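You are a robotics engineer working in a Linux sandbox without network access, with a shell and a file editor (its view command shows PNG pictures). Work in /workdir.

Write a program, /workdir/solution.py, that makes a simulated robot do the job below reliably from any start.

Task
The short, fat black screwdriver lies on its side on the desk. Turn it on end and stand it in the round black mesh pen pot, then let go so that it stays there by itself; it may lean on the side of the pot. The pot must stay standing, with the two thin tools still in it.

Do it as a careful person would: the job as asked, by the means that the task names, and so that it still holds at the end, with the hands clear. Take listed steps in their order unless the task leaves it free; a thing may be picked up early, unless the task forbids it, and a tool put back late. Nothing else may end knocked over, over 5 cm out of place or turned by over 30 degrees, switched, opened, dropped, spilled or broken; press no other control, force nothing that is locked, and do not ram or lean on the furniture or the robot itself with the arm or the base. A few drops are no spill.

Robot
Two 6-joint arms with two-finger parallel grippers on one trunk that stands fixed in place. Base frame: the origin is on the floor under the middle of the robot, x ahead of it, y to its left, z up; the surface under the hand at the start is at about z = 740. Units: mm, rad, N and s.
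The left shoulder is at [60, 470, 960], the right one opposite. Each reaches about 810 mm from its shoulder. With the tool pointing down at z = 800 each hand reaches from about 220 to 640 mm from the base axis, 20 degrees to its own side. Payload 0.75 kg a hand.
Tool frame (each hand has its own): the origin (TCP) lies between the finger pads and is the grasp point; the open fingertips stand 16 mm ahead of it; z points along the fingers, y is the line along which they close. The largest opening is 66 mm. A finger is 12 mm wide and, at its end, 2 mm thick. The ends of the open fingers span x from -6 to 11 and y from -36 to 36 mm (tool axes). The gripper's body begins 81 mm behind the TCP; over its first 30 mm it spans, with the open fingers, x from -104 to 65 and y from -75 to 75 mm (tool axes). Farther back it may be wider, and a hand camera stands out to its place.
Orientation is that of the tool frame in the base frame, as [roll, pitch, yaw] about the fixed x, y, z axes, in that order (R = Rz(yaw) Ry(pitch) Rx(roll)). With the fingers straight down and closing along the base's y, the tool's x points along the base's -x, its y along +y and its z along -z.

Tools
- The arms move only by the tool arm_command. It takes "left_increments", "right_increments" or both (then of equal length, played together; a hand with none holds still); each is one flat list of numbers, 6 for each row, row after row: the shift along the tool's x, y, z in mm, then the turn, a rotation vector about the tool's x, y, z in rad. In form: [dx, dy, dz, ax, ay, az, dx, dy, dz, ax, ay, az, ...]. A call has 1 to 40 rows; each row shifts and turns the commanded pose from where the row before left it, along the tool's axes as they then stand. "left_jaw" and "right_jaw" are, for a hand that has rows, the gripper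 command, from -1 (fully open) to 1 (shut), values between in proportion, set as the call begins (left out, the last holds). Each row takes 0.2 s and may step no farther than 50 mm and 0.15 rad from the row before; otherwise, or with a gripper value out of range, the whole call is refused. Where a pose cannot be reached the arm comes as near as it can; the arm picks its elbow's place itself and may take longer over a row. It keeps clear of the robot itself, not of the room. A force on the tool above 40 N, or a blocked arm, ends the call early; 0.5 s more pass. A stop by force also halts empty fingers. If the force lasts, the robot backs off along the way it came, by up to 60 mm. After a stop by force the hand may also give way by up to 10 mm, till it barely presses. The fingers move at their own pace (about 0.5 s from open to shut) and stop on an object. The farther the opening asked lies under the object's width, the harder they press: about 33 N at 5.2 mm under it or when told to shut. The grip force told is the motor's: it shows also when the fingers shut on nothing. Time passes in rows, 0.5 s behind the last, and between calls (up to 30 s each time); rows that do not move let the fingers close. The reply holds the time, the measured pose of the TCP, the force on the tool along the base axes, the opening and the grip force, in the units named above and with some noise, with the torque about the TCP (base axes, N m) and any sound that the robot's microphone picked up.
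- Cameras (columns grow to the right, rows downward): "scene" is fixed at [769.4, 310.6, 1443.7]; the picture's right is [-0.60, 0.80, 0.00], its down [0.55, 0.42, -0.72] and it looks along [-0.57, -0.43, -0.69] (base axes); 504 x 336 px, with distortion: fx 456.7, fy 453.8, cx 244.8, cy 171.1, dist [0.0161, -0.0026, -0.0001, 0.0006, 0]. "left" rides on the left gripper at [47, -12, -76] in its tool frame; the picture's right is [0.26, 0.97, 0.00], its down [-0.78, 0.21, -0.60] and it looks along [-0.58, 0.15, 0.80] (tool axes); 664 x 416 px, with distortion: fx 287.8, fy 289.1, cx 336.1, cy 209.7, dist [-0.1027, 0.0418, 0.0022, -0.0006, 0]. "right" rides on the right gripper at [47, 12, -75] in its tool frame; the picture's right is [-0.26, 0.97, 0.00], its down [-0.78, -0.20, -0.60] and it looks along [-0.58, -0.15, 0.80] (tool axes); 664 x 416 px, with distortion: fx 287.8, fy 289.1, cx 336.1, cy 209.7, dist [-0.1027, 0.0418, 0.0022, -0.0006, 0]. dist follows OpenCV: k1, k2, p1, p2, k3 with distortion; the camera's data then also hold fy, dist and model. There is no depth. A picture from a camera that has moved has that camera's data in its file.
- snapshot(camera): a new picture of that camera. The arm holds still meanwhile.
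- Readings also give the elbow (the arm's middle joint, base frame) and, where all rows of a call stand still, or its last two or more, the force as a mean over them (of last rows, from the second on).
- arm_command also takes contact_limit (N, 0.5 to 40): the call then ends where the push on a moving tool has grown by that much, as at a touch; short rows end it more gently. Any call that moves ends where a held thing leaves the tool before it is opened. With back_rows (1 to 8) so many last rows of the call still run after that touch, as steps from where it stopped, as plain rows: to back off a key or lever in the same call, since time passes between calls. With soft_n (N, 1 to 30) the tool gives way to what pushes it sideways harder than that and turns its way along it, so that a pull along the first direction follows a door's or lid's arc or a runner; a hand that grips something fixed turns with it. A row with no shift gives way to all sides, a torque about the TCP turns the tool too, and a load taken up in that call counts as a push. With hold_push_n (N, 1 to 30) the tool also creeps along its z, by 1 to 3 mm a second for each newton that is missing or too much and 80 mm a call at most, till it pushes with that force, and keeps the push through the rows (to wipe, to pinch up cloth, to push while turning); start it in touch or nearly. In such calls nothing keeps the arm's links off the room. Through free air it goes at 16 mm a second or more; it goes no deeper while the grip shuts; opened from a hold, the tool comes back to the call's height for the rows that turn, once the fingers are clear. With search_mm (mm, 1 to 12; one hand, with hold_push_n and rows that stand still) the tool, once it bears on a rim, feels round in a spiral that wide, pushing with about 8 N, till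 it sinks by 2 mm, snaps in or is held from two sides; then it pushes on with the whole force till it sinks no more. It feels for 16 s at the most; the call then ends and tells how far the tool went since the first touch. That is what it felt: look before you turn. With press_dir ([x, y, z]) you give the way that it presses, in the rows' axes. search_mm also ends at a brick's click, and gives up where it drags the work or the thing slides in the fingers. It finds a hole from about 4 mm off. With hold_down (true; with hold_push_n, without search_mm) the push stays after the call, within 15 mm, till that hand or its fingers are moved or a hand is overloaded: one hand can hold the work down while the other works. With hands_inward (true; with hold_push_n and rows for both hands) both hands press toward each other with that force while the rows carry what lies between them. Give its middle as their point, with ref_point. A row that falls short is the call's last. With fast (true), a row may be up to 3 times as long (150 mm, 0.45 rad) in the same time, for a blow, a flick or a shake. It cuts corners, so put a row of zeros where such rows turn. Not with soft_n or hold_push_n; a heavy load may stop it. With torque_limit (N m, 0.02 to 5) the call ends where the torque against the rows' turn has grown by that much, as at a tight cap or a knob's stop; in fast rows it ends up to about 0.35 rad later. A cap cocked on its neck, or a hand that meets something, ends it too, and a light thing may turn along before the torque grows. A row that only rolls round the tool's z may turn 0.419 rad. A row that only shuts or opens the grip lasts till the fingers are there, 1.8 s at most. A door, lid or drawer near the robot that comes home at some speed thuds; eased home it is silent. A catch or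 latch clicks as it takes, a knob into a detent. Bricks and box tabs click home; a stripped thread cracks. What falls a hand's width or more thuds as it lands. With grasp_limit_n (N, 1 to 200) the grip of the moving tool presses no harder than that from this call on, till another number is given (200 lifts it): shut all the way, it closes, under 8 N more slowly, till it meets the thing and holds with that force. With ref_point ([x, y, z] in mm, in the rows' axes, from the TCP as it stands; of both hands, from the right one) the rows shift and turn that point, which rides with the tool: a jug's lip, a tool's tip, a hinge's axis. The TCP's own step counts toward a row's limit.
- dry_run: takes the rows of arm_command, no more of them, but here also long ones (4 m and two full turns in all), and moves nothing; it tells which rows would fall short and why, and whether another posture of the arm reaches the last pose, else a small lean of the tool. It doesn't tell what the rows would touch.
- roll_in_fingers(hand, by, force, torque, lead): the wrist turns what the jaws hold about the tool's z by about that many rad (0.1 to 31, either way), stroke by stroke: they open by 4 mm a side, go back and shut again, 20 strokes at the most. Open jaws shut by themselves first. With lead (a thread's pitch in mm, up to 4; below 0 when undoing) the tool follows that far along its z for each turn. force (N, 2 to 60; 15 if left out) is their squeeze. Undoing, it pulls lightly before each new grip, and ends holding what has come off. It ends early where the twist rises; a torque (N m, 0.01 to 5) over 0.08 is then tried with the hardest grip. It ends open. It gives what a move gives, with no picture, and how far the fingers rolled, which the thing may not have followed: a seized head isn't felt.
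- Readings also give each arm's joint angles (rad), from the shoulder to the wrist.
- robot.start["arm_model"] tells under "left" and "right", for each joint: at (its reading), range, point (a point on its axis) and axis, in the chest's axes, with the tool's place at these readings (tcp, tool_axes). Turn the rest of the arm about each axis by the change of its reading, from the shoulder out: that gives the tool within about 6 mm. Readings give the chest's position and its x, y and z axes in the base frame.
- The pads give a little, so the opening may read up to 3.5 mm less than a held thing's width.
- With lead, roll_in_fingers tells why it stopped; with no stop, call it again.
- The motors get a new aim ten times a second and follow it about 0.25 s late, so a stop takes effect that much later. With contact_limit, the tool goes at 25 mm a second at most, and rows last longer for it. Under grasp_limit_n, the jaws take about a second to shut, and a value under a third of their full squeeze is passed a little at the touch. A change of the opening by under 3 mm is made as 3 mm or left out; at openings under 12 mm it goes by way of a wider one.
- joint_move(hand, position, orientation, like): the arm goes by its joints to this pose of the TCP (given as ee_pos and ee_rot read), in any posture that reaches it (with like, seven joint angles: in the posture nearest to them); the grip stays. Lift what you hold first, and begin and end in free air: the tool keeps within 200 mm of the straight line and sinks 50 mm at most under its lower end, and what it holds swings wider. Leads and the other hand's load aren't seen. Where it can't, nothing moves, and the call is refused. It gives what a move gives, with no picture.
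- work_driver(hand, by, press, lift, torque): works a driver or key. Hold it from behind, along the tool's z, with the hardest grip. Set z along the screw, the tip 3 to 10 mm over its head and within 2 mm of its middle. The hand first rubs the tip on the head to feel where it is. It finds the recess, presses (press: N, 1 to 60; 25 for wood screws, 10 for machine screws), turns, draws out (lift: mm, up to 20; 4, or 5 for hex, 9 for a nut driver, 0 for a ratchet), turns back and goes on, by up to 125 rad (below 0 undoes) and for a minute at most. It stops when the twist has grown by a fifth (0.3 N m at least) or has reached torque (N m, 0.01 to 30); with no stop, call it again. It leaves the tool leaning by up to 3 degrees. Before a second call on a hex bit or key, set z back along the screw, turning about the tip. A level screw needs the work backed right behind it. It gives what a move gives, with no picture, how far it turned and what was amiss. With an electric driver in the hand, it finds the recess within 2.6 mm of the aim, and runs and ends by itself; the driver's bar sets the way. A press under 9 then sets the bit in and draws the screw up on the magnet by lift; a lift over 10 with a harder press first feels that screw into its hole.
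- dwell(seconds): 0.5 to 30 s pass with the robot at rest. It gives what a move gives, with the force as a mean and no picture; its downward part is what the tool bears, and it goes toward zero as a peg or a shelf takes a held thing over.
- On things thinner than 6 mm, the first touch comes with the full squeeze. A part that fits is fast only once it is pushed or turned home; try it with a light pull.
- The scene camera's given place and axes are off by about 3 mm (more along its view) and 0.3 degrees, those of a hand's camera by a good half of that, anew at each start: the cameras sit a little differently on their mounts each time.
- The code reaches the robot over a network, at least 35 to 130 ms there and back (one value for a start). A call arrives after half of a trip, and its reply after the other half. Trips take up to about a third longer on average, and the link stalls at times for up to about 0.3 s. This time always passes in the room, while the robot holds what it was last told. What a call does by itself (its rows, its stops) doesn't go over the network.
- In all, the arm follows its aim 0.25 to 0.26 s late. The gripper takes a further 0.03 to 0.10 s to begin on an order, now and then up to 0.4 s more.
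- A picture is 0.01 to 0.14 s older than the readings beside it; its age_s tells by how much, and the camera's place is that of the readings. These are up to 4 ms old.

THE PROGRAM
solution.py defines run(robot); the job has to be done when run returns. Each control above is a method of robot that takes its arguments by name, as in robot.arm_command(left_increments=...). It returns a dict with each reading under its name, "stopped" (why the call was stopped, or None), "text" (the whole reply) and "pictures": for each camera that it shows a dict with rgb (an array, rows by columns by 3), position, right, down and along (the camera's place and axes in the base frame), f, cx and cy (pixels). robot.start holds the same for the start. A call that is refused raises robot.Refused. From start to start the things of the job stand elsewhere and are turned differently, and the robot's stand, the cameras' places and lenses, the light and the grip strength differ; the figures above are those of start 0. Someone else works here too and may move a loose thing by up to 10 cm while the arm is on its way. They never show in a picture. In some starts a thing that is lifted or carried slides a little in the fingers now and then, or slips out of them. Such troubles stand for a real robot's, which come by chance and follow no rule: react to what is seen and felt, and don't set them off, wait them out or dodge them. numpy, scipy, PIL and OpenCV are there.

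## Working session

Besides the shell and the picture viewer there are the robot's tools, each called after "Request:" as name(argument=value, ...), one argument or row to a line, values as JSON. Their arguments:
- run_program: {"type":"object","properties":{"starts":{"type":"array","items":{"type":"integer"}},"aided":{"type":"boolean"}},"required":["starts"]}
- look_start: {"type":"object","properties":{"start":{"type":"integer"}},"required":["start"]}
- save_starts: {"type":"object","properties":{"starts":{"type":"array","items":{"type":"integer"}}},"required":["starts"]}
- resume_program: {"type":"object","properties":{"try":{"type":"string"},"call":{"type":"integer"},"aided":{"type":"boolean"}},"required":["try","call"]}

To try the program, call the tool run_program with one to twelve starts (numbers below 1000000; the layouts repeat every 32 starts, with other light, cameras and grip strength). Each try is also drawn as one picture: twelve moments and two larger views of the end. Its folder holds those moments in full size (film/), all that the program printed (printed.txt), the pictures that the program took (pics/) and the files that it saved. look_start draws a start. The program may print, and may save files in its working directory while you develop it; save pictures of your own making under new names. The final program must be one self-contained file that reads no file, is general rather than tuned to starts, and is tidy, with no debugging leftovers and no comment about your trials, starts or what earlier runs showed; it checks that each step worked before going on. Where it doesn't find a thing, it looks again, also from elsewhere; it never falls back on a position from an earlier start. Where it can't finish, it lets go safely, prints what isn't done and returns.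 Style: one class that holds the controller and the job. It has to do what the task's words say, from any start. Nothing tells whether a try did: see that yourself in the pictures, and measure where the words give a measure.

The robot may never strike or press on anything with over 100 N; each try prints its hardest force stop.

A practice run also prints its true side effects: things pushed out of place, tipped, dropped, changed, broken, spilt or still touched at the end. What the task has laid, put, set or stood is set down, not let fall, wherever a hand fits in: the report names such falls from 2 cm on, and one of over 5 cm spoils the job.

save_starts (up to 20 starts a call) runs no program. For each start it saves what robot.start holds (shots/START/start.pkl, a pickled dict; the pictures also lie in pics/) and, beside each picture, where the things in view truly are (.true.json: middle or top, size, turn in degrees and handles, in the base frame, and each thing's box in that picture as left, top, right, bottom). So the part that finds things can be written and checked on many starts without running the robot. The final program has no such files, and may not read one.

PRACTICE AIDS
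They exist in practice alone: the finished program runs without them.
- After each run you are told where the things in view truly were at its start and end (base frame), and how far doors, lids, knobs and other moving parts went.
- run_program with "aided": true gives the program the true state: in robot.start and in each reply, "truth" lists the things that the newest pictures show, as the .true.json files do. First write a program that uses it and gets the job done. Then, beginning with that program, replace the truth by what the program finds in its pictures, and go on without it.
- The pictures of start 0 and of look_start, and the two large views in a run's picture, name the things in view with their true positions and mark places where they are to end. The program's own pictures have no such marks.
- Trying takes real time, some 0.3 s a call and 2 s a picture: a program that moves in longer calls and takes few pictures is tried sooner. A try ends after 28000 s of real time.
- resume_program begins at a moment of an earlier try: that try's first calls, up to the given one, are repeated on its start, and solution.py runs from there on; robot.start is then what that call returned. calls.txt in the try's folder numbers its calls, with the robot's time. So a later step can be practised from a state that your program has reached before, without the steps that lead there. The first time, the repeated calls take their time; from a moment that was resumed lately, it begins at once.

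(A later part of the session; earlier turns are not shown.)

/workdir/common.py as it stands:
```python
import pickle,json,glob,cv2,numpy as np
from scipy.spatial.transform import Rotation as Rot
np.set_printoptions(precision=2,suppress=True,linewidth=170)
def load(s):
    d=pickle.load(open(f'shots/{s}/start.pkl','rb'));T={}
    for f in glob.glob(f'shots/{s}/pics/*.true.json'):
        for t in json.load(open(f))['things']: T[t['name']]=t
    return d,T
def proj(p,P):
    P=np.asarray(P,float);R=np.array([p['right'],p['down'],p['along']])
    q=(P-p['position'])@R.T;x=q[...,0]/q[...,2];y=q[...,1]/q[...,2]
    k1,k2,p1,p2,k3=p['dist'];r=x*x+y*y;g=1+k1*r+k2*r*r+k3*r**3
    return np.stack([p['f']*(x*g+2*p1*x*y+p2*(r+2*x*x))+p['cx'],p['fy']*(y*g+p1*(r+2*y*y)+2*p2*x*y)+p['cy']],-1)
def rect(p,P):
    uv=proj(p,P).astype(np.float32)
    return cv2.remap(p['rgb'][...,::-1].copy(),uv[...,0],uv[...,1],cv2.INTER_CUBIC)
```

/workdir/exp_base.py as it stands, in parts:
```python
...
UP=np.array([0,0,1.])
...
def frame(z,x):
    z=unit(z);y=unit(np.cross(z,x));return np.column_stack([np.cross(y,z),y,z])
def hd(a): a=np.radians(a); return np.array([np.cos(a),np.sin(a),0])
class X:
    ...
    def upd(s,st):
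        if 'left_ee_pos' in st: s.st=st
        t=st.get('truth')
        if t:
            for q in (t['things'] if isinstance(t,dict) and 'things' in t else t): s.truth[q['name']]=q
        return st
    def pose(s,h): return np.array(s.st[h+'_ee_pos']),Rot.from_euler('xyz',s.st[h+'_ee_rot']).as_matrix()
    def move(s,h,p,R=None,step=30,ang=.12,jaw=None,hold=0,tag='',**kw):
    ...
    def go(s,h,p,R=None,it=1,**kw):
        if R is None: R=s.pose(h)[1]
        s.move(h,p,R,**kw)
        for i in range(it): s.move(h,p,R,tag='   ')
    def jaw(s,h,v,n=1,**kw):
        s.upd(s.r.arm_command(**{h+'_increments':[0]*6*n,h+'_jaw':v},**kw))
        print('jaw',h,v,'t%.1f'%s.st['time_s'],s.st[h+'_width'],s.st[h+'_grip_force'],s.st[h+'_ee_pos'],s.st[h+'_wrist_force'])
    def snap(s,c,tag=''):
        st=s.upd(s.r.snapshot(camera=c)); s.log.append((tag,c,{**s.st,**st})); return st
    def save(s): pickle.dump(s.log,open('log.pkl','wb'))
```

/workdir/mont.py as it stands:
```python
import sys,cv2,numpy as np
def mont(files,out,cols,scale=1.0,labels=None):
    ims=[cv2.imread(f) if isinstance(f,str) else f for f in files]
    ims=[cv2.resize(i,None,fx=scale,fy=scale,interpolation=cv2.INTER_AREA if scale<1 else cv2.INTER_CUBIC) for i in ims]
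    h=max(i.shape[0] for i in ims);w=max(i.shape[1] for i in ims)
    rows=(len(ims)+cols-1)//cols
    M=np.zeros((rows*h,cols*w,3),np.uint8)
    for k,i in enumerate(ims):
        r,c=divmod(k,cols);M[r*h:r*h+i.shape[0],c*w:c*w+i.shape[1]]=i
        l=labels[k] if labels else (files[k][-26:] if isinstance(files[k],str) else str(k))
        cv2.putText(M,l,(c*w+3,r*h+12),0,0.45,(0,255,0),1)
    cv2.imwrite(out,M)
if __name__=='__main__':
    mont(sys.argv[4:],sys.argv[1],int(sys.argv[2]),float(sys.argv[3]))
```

View /workdir/pics/f.png

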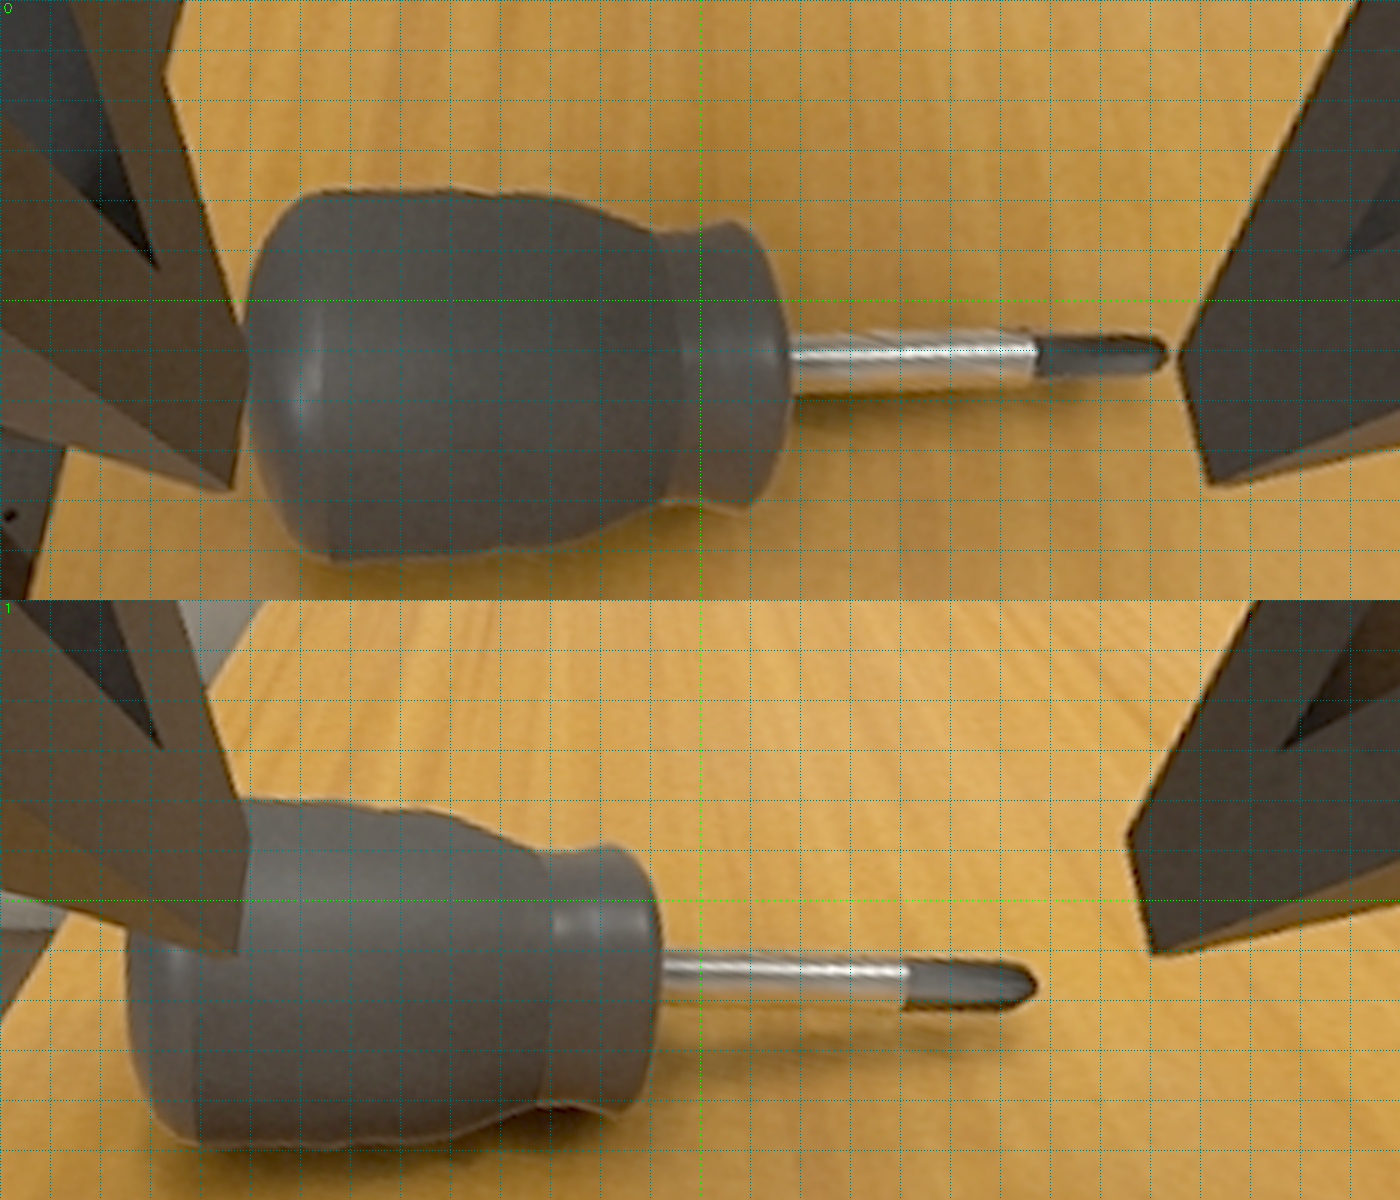

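```bash
cd /workdir; cat >> exp_base.py <<'E'
SH={'left':np.array([60,470,960.]),'right':np.array([60,-470,960.])}
L1,L2,LW=305.8,300.,199.7
CT=np.array([[0,0,1],[0,1,0],[-1,0,0.]])
def ik(h,p,R):
    d=p-LW*R[:,2]-SH[h];D=np.linalg.norm(d)
    az=np.arctan2(d[1],d[0]);ph=np.arccos(np.clip((L2*L2+D*D-L1*L1)/(2*L2*D),-1,1))-np.arcsin(d[2]/D)
    w=Rot.from_matrix(Rot.from_euler('ZY',[az,ph]).as_matrix().T@R@CT.T).as_euler('XYX')
    return D,np.array([az,ph,*w])
def fkR(q): return (Rot.from_euler('ZY',q[:2])*Rot.from_euler('XYX',q[2:])).as_matrix()@CT
def travel(s,h,p,R,it=1,**kw):
    p0,R0=s.pose(h);p=np.asarray(p,float)
    q0=ik(h,p0,R0)[1];q1=ik(h,p,R)[1]
    n=int(max(1,np.ceil(np.linalg.norm(p-p0)/30)))
    while True:
        Rs=[fkR(q0+(q1-q0)*i/n) for i in range(n+1)]
        ws=[Rot.from_matrix(a.T@b).as_rotvec() for a,b in zip(Rs,Rs[1:])]
        if max(np.linalg.norm(w) for w in ws)<.13: break
        n+=1
    rows=[[*(Ri.T@(p-p0)/n),*w] for Ri,w in zip(Rs,ws)]
    for k in range(0,n,40):
        s.upd(s.r.arm_command(**{h+'_increments':[float(v) for r in rows[k:k+40] for v in r]},**kw))
    print('travel',h,n,s.st['time_s'],s.st[h+'_ee_pos'],s.st[h+'_joint angles'],q1,s.st['stopped'])
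    for i in range(it): s.move(h,p,R,tag='   ')
X.travel=travel
def rx(a): return Rot.from_euler('x',a,degrees=True).as_matrix()
def ry(a): return Rot.from_euler('y',a,degrees=True).as_matrix()
E
cat exp_base.py - > t.py <<'E'
for P in ([330,-60,850],[400,-60,850],[300,-120,850]):
  for el in (30,40):
    for psi in (20,90,110):
        P=np.array(P,float);z=hd(psi)*np.cos(np.radians(el))-UP*np.sin(np.radians(el))
        R=frame(z,UP);a=-R[:,0]
        D,q=ik('right',P,R);o=f'{P} el{el} psi{psi} R {D:.0f} {np.degrees(q[2:]).round()}'
        for sg in (1,-1):
            RL=frame(a,sg*R[:,1])@ry(-13)
            D,q=ik('left',P-20*a,RL);o+=f' | L{sg} {D:.0f} {np.degrees(q[2:]).round()}'
        print(o)
E
python3 t.py
```

```text
[330. -60. 850.] el30 psi20 R 367 [-101.   45.  -40.] | L1 665 [ -27.  116. -169.] | L-1 579 [-33.  78.  21.]
[330. -60. 850.] el30 psi90 R 359 [107.  43.  38.] | L1 533 [-34.  58. 146.] | L-1 485 [ -4.  29. -63.]
[330. -60. 850.] el30 psi110 R 412 [81. 57. 48.] | L1 503 [-30.  42. 126.] | L-1 490 [  21.   34. -105.]
[330. -60. 850.] el40 psi20 R 380 [-85.  36. -58.] | L1 671 [ -36.  118. -168.] | L-1 587 [-42.  84.  22.]
[330. -60. 850.] el40 psi90 R 373 [89. 34. 57.] | L1 506 [-49.  49. 162.] | L-1 455 [-26.  15. -42.]
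[330. -60. 850.] el40 psi110 R 418 [69. 51. 60.] | L1 471 [-49.  30. 147.] | L-1 457 [  37.   18. -123.]
[400. -60. 850.] el30 psi20 R 393 [-107.   38.  -43.] | L1 708 [ -25.  118. -164.] | L-1 625 [-33.  95.  16.]
[400. -60. 850.] el30 psi90 R 415 [93. 45. 49.] | L1 577 [-32.  69. 145.] | L-1 521 [ -9.  36. -53.]
[400. -60. 850.] el30 psi110 R 470 [73. 63. 57.] | L1 544 [-29.  51. 128.] | L-1 521 [ 13.  36. -91.]
[400. -60. 850.] el40 psi20 R 408 [-86.  30. -66.] | L1 717 [ -35.  120. -163.] | L-1 635 [-42.  98.  16.]
[400. -60. 850.] el40 psi90 R 427 [76. 39. 67.] | L1 552 [-44.  59. 159.] | L-1 494 [-30.  23. -34.]
[400. -60. 850.] el40 psi110 R 474 [61. 58. 67.] | L1 513 [-44.  38. 145.] | L-1 488 [ 18.  19. -98.]
[ 300. -120.  850.] el30 psi20 R 301 [-107.   48.  -30.] | L1 698 [ -28.  114. -173.] | L-1 611 [-32.  90.   7.]
[ 300. -120.  850.] el30 psi90 R 298 [109.  47.  29.] | L1 566 [-30.  60. 136.] | L-1 526 [  3.  36. -73.]
[ 300. -120.  850.] el30 psi110 R 353 [82. 59. 39.] | L1 539 [-24.  45. 114.] | L-1 535 [  21.   42. -108.]
[ 300. -120.  850.] el40 psi20 R 313 [-93.  37. -46.] | L1 702 [ -38.  115. -172.] | L-1 616 [-42.  91.   8.]
[ 300. -120.  850.] el40 psi90 R 311 [95. 36. 46.] | L1 537 [-44.  49. 151.] | L-1 495 [ -7.  19. -65.]
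[ 300. -120.  850.] el40 psi110 R 358 [72. 51. 50.] | L1 506 [-38.  30. 131.] | L-1 502 [  34.   26. -123.]
```

```bash
cd /workdir; cat > exp2.py <<'E'
def show(x,c='scene'):
    x.snap(c)
    print('   TRUE',*[(n[:5],x.truth[n]['centre'],x.truth[n]['tilt'],x.truth[n]['foot_top_z'][0]) for n in('stubby screwdriver','pen pot','fibreglass brush','pin vice')],x.truth['stubby screwdriver'].get('handles'))
def run(robot):
    x=X(robot)
    try:
        sd=x.truth['stubby screwdriver'];H=np.array(sd['handles'][0]);a=hd(sd['yaw'])
        H=H+6*a
        R=frame(-UP,-a)
        x.travel('right',H+[0,0,80],R)
        x.go('right',H+[0,0,6],R,step=15)
        x.jaw('right',1); show(x,'right')
        x.go('right',H+[0,0,70],R,step=20)
        el=np.radians(30);P=np.array([330,-60,850.])
        R=frame(hd(90)*np.cos(el)-UP*np.sin(el),UP);a=-R[:,0]
        x.travel('right',P,R); show(x,'right')
        RL=frame(a,R[:,1])@ry(-13)
        G=P+5*R[:,2]-19*a
        x.travel('left',G-70*a,RL);show(x,'left')
        x.go('left',G-35*a,RL);show(x,'left')
        x.go('left',G,RL,jaw=-.7,step=10);show(x,'left');show(x,'right');show(x)
        x.jaw('left',1);show(x,'left')
        x.jaw('right',-1);show(x,'left')
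        x.go('right',P-80*R[:,2],R,it=0);show(x,'left')
        x.travel('right',[300,-250,1000],frame(-UP,hd(180)),it=0)
        C=np.array(x.truth['pen pot']['centre'])
        RP=frame(-UP,hd(135))@ry(-13)
        x.travel('left',[G[0],G[1],975],RP);show(x,'left')
        x.travel('left',[C[0],C[1],975],RP);show(x,'left')
        for z in (880,860,840,825,815,805,797,792):
            c=np.array(x.truth['stubby screwdriver']['centre'])
            x.move('left',x.pose('left')[0]+[C[0],C[1],z]-c,RP,step=4);show(x,'left')
        show(x)
        x.jaw('left',-.3,3);show(x,'left')
        x.move('left',x.pose('left')[0]+[0,0,80],RP,step=8);show(x,'left');show(x)
    finally: x.save()
E
cat exp_base.py exp2.py > solution.py
```

```text
(no output)
```

Request:
run_program(
  starts=[0],
  aided=true,
)

```text
start 0: the program ran to its end; ended at 60 s after 57 calls; force stops 0; side effects: none; picture: runs/004_start0/film.png
truly, at the start (base frame, mm): stubby screwdriver middle [351.0, -127.0, 756.0], turned 8.0 degrees; pen pot middle [480.0, 100.0, 789.0], turned 90.0 degrees; fibreglass brush middle [469.0, 109.0, 803.0], turned 90.0 degrees; pin vice middle [491.0, 92.0, 803.0], turned 90.0 degrees; lid middle [640.0, -400.0, 813.0], turned 90.0 degrees; tin of grey paint middle [640.0, -400.0, 775.0], turned 90.0 degrees; jeweller's screwdriver middle [676.0, -83.0, 746.0], turned 93.0 degrees
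truly, at the end (base frame, mm): stubby screwdriver middle [476.0, 107.0, 790.0], turned 156.0 degrees; pen pot middle [480.0, 104.0, 789.0], turned 90.0 degrees; pin vice middle [497.0, 97.0, 803.0], turned 72.0 degrees; fibreglass brush middle [462.0, 119.0, 806.0], turned 83.0 degrees; axle punch middle [672.0, 104.0, 746.0], turned 117.0 degrees; brass wheel gauge middle [679.0, 42.0, 745.0], turned 78.0 degrees; small screw middle [653.0, 230.0, 744.0], turned 67.0 degrees; black tool tray middle [700.0, 74.0, 749.0], turned 95.0 degrees; small screw middle [650.0, 252.0, 744.0], turned -53.0 degrees; small screw middle [664.0, 244.0, 744.0], turned -143.0 degrees; tweezer arm middle [722.0, 73.0, 747.0], turned to 0.0 degrees (shut 0.0, open 5.0); steel tweezers middle [727.0, 76.0, 747.0], turned 99.0 degrees; jeweller's screwdriver middle [676.0, -83.0, 746.0], turned 93.0 degrees; jeweller's screwdriver middle [700.0, -69.0, 746.0], turned 97.0 degrees; jeweller's screwdriver middle [728.0, -85.0, 746.0], turned 91.0 degrees; jeweller's screwdriver middle [751.0, -62.0, 746.0], turned 98.0 degrees
truly, parts that move: tweezer arm turns from 0 (shut) to 5 (open) degrees: 0 at the start, 0 to 0 on the way, 0 at the end; right catch of the spares tub turns from 0 (shut) to 90 (open) degrees: -0 at the start, -0 to -0 on the way, -0 at the end
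0.5] [-0.23  0.06  0.17] F [4.4, -3.6, 5.7] w 29.7  
   TRUE ('stubb', [481.0, 99.0, 825.0], 95, 775.0) ('pen p', [480.0, 100.0, 789.0], 0, 740.0) ('fibre', [469.0, 109.0, 803.0], 31, 744.0) ('pin v', [491.0, 92.0, 803.0], 31, 744.0) [[481.0, 102.0, 851.0]]
 l t51.5 n 3 at [491.8  96.1 855.5] err [ 0.  -0.2  0.1] [-0.27  0.1   0.16] F [3.2, -3.7, 5.6] w 29.7  
   TRUE ('stubb', [480.0, 100.0, 815.0], 95, 765.0) ('pen p', [480.0, 100.0, 789.0], 0, 740.0) ('fibre', [467.0, 109.0, 803.0], 31, 744.0) ('pin v', [491.0, 92.0, 803.0], 31, 744.0) [[480.0, 103.0, 841.0]]
 l t52.7 n 3 at [493.1  95.1 852.5] err [ 1.3 -1.   7. ] [-0.39 -0.43 -0.12] F [8.6, -7.0, 11.8] w 29.7  
   TRUE ('stubb', [481.0, 99.0, 812.0], 95, 762.0) ('pen p', [481.0, 99.0, 789.0], 0, 740.0) ('fibre', [469.0, 109.0, 803.0], 31, 744.0) ('pin v', [493.0, 91.0, 803.0], 31, 744.0) [[481.0, 102.0, 838.0]]
 l t54.1 n 4 at [494.8  93.5 850.4] err [ 2.7 -2.6 12.9] [-1.   -1.28  0.15] F [3.5, -2.2, 18.8] w 29.7  
   TRUE ('stubb', [482.0, 99.0, 811.0], 94, 762.0) ('pen p', [482.0, 99.0, 789.0], 0, 740.0) ('fibre', [469.0, 109.0, 803.0], 31, 744.0) ('pin v', [494.0, 91.0, 803.0], 31, 743.0) [[483.0, 100.0, 837.0]]
 l t55.8 n 5 at [492.4  94.7 828.3] err [-0.4  0.2 -3.1] [-0.06 -0.11 -0.29] F [-5.7, 5.7, 13.3] w 29.4  
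   TRUE ('stubb', [476.0, 104.0, 790.0], 94, 740.0) ('pen p', [480.0, 101.0, 789.0], 0, 740.0) ('fibre', [459.0, 115.0, 806.0], 26, 744.0) ('pin v', [496.0, 94.0, 803.0], 32, 744.0) [[479.0, 102.0, 816.0]]
   TRUE ('stubb', [476.0, 104.0, 790.0], 94, 740.0) ('pen p', [480.0, 101.0, 789.0], 0, 740.0) ('fibre', [459.0, 115.0, 806.0], 26, 744.0) ('pin v', [496.0, 94.0, 803.0], 32, 744.0) [[479.0, 102.0, 816.0]]
jaw left -0.3 t57.2 39.5 0.0 [491.5, 94.6, 826.3] [-7.2, 5.1, 12.3]
   TRUE ('stubb', [480.0, 104.0, 790.0], 93, 739.0) ('pen p', [484.0, 101.0, 789.0], 0, 740.0) ('fibre', [465.0, 115.0, 806.0], 26, 744.0) ('pin v', [501.0, 94.0, 803.0], 32, 743.0) [[484.0, 101.0, 816.0]]
 l t59.9 n 10 at [484.7 100.7 863.7] err [ -6.8   6.1 -42.6] [3.25 3.71 0.04] F [-1.6, 1.8, -9.1] w 43.4  
   TRUE ('stubb', [476.0, 107.0, 790.0], 94, 739.0) ('pen p', [480.0, 104.0, 789.0], 0, 740.0) ('fibre', [462.0, 119.0, 806.0], 27, 744.0) ('pin v', [497.0, 97.0, 803.0], 32, 743.0) [[481.0, 105.0, 816.0]]
   TRUE ('stubb', [476.0, 107.0, 790.0], 94, 739.0) ('pen p', [480.0, 104.0, 789.0], 0, 740.0) ('fibre', [462.0, 119.0, 806.0], 27, 744.0) ('pin v', [497.0, 97.0, 803.0], 32, 743.0) [[481.0, 105.0, 816.0]]
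```

```bash
cd /workdir; sed "s/ ('pen p.*) / /; s/\.0//g" runs/004_start0/printed.txt | cut -c1-150 | head -44 | grep -v "^    [lr]"; ls runs/004_start0/pics/*.png | grep -v 000_ > l.txt; python3 mont.py pics/m.png 3 0.8 $(sed -n '3,8p;10p;12p;14p;15p;18p;21p;23,25p' l.txt)
```

```text
travel right 7 2 [334.9, -129.2, 843.5] [0.894, 0.445, 0, 1.696, -003, 0.988, 0.757] [0.9  0.59 0.   0.98 0.76] None
 r t4.3 n 5 at [ 330.1 -129.5  762.3] err [-0.84  0.66  0.3 ] [ 0.2   03 -0.12] F [1.5, 1.9, 4.5] w 66.1  
jaw right 1 t6.5 34.4 33.4 [329.6, -130, 760.1] [-0.5, -1.1, 4.8]
   TRUE ('stubb', [352, -126, 757], 1, 740) [[326, -129, 756]]
 r t8 n 4 at [ 324.8 -135.9  805.4] err [ -6.14  -5.74 -20.6 ] [-1.94  1.63  0.2 ] F [0, -0.3, -10] w 34.2  
travel right 16 12.5 [333, -58.2, 856.2] [0.716, 0.475, 0, 258, 1.85, 0.757, 0.668] [0.72 0.98 1.86 0.75 0.67] None
   TRUE ('stubb', [346, -74, 836], 60, 786) [[347, -60, 858]]
travel left 28 19.7 [332.3, -10.6, 929] [0.881, 0.553, 0, 1.307, 0.572, 177, -2.545] [-0.88  0.3  -0.58  18  2.55] None
   TRUE ('stubb', [345, -74, 836], 60, 786) [[346, -61, 858]]
 l t21.5 n 2 at [326.4 -25.9 889.8] err [-3.6   2.77 -4.47] [ 0.84  0.76 -0.5 ] F [-11.5, 16.3, 1.1] w 66.1  
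   TRUE ('stubb', [345, -74, 836], 60, 787) [[346, -61, 858]]
 l t23.7 n 4 at [331.4 -46.3 866.8] err [ 1.4  -0.13  2.85] [-0.16 -04  0.2 ] F [-12.4, 16.8, 0.8] w 56  
   TRUE ('stubb', [345, -74, 836], 60, 787) [[346, -61, 859]]
   TRUE ('stubb', [345, -74, 836], 60, 787) [[346, -61, 859]]
   TRUE ('stubb', [345, -74, 836], 60, 787) [[346, -61, 859]]
jaw left 1 t25.8 30 33.2 [329.6, -50.6, 866.9] [-8.7, 9.1, 2]
   TRUE ('stubb', [343, -73, 836], 60, 787) [[344, -60, 858]]
jaw right -1 t26.8 66.1 0.1 [328.8, -58.9, 854.5] [4, 2, -5.9]
   TRUE ('stubb', [343, -72, 834], 61, 784) [[344, -59, 856]]
 r t28.1 n 3 at [ 332.1 -126.9  888.9] err [ 2.1   2.38 -1.1 ] [0.39 01 09] F [8.7, 8.1, -7.1] w 66.1  
   TRUE ('stubb', [343, -72, 834], 61, 784) [[344, -59, 856]]
travel right 16 31.9 [300.5, -251.1, 1003.5] [0.735, -098, 0, 1.874, 005, 1.358, 0.737] [0.74 0.22 0.   1.35 0.74] None
travel left 21 36.9 [329.3, -43.5, 950] [1.112, 0.735, 0, 0.824, -073, 1.41, 0.328] [-1.11 -07  07  1.43 -0.33] None
   TRUE ('stubb', [316, -43, 934], 95, 885) [[316, -41, 960]]
travel left 7 39.8 [476.5, 99.7, 979.3] [0.714, 0.567, 0, 128, 038, 1.316, -075] [-0.72  03 -02  1.32  07] None
   TRUE ('stubb', [468, 105, 940], 95, 890) [[467, 108, 966]]
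 l t44.4 n 16 at [494.8  91.9 938.7] err [ 2.7 -4.6 18.8] [-1.57 -1.52 -0.13] F [3.6, -3.6, 6.1] w 29.7  
   TRUE ('stubb', [484, 95, 898], 95, 848) [[483, 98, 924]]
 l t47 n 10 at [492.1  98.3 901.2] err [1.3 1.4 0.5] [ 0.3  -0.14  06] F [3.7, -3, 5.1] w 29.7  
   TRUE ('stubb', [480, 102, 861], 95, 811) [[480, 105, 887]]
 l t48.8 n 6 at [492.6  98.  879.9] err [ 0.5  1.7 -0.3] [ 0.38 -06  06] F [5.2, -4.2, 5.1] w 29.7  
   TRUE ('stubb', [480, 102, 840], 94, 790) [[480, 105, 866]]
 l t50.3 n 4 at [492.8  95.3 865.4] err [ 0.2 -0.7  0.5] [-0.23  06  0.17] F [4.4, -3.6, 5.7] w 29.7  
   TRUE ('stubb', [481, 99, 825], 95, 775) [[481, 102, 851]]
 l t51.5 n 3 at [491.8  96.1 855.5] err [ 0.  -0.2  0.1] [-0.27  0.1   0.16] F [3.2, -3.7, 5.6] w 29.7  
```

View /workdir/pics/m.png

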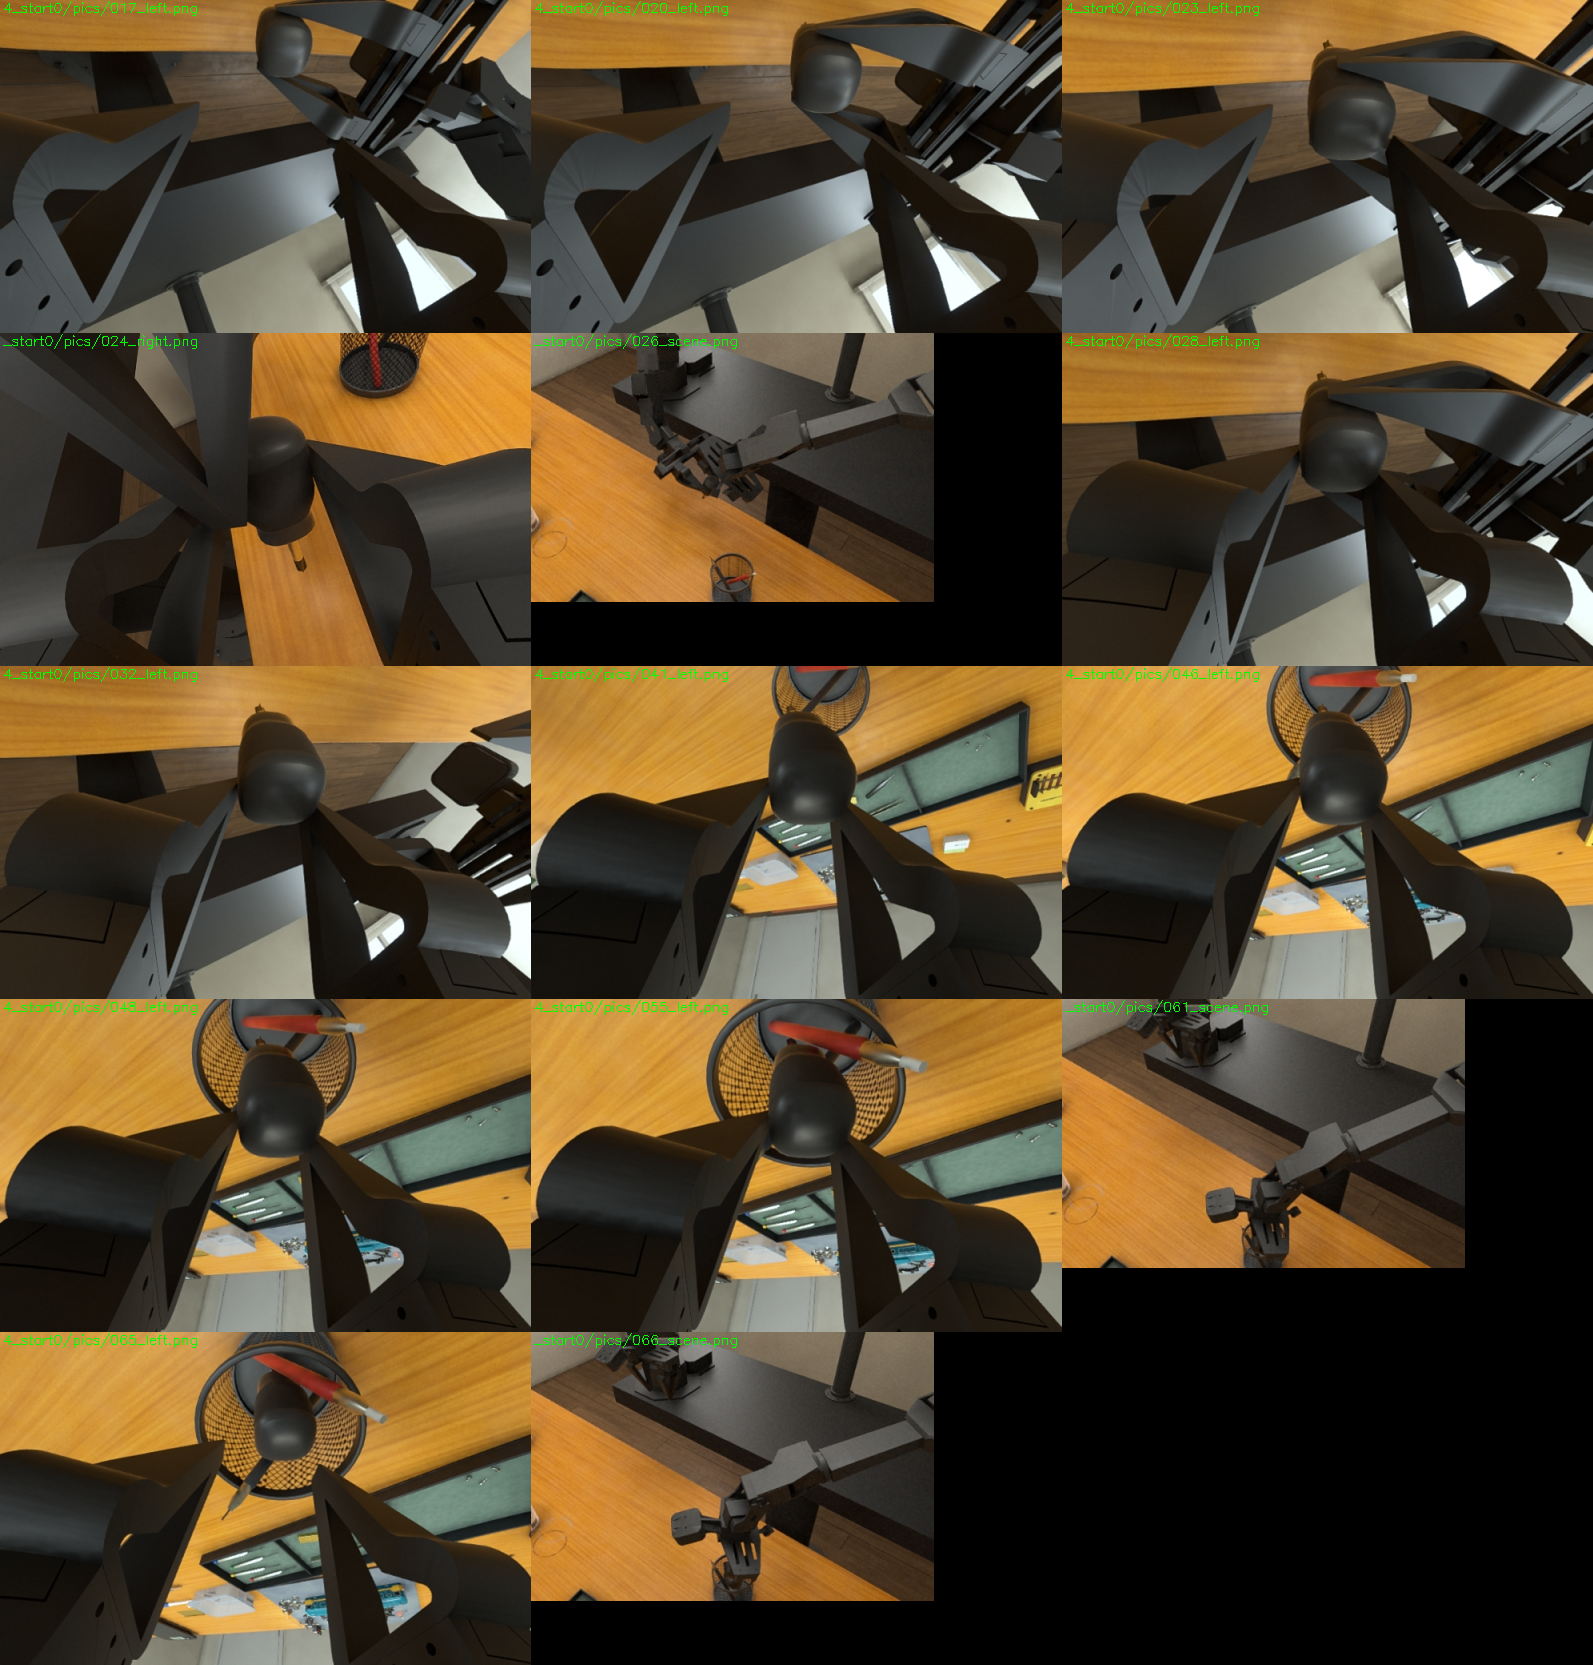

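```bash
cd /workdir; cat > z.py <<'E'
from common import *
from mont import mont
ims=[]
for f,c,w in [('004_start0/pics/065_left',(355,110),130),('004_start0/pics/032_left',(350,125),170),('004_start0/pics/024_right',(340,190),230),('003_start0/pics/029_right',(335,200),200),('003_start0/pics/042_left',(345,115),200),('003_start0/pics/022_right',(275,295),130)]:
    im=cv2.getRectSubPix(cv2.imread(f'runs/{f}.png'),(w,w),c); im=(255*(im/255)**.55).astype(np.uint8)
    ims.append(cv2.resize(im,(480,480),interpolation=cv2.INTER_CUBIC))
mont(ims,'pics/f.png',3,1)
# robot plate edge
ims=[]
for s in (11,29,20,9):
    d,T=load(s);Y,X=np.meshgrid(np.arange(-700,700,2.),np.arange(0,300,2.))
    im=rect(d['pictures']['scene'],np.stack([X,Y,X*0+833],-1)); im=(255*(im/255)**.55).astype(np.uint8); im[::25,::4]=(0,255,0);ims.append(im)
mont(ims,'pics/g.png',2,1)
E
python3 z.py
```

```text
(no output)
```

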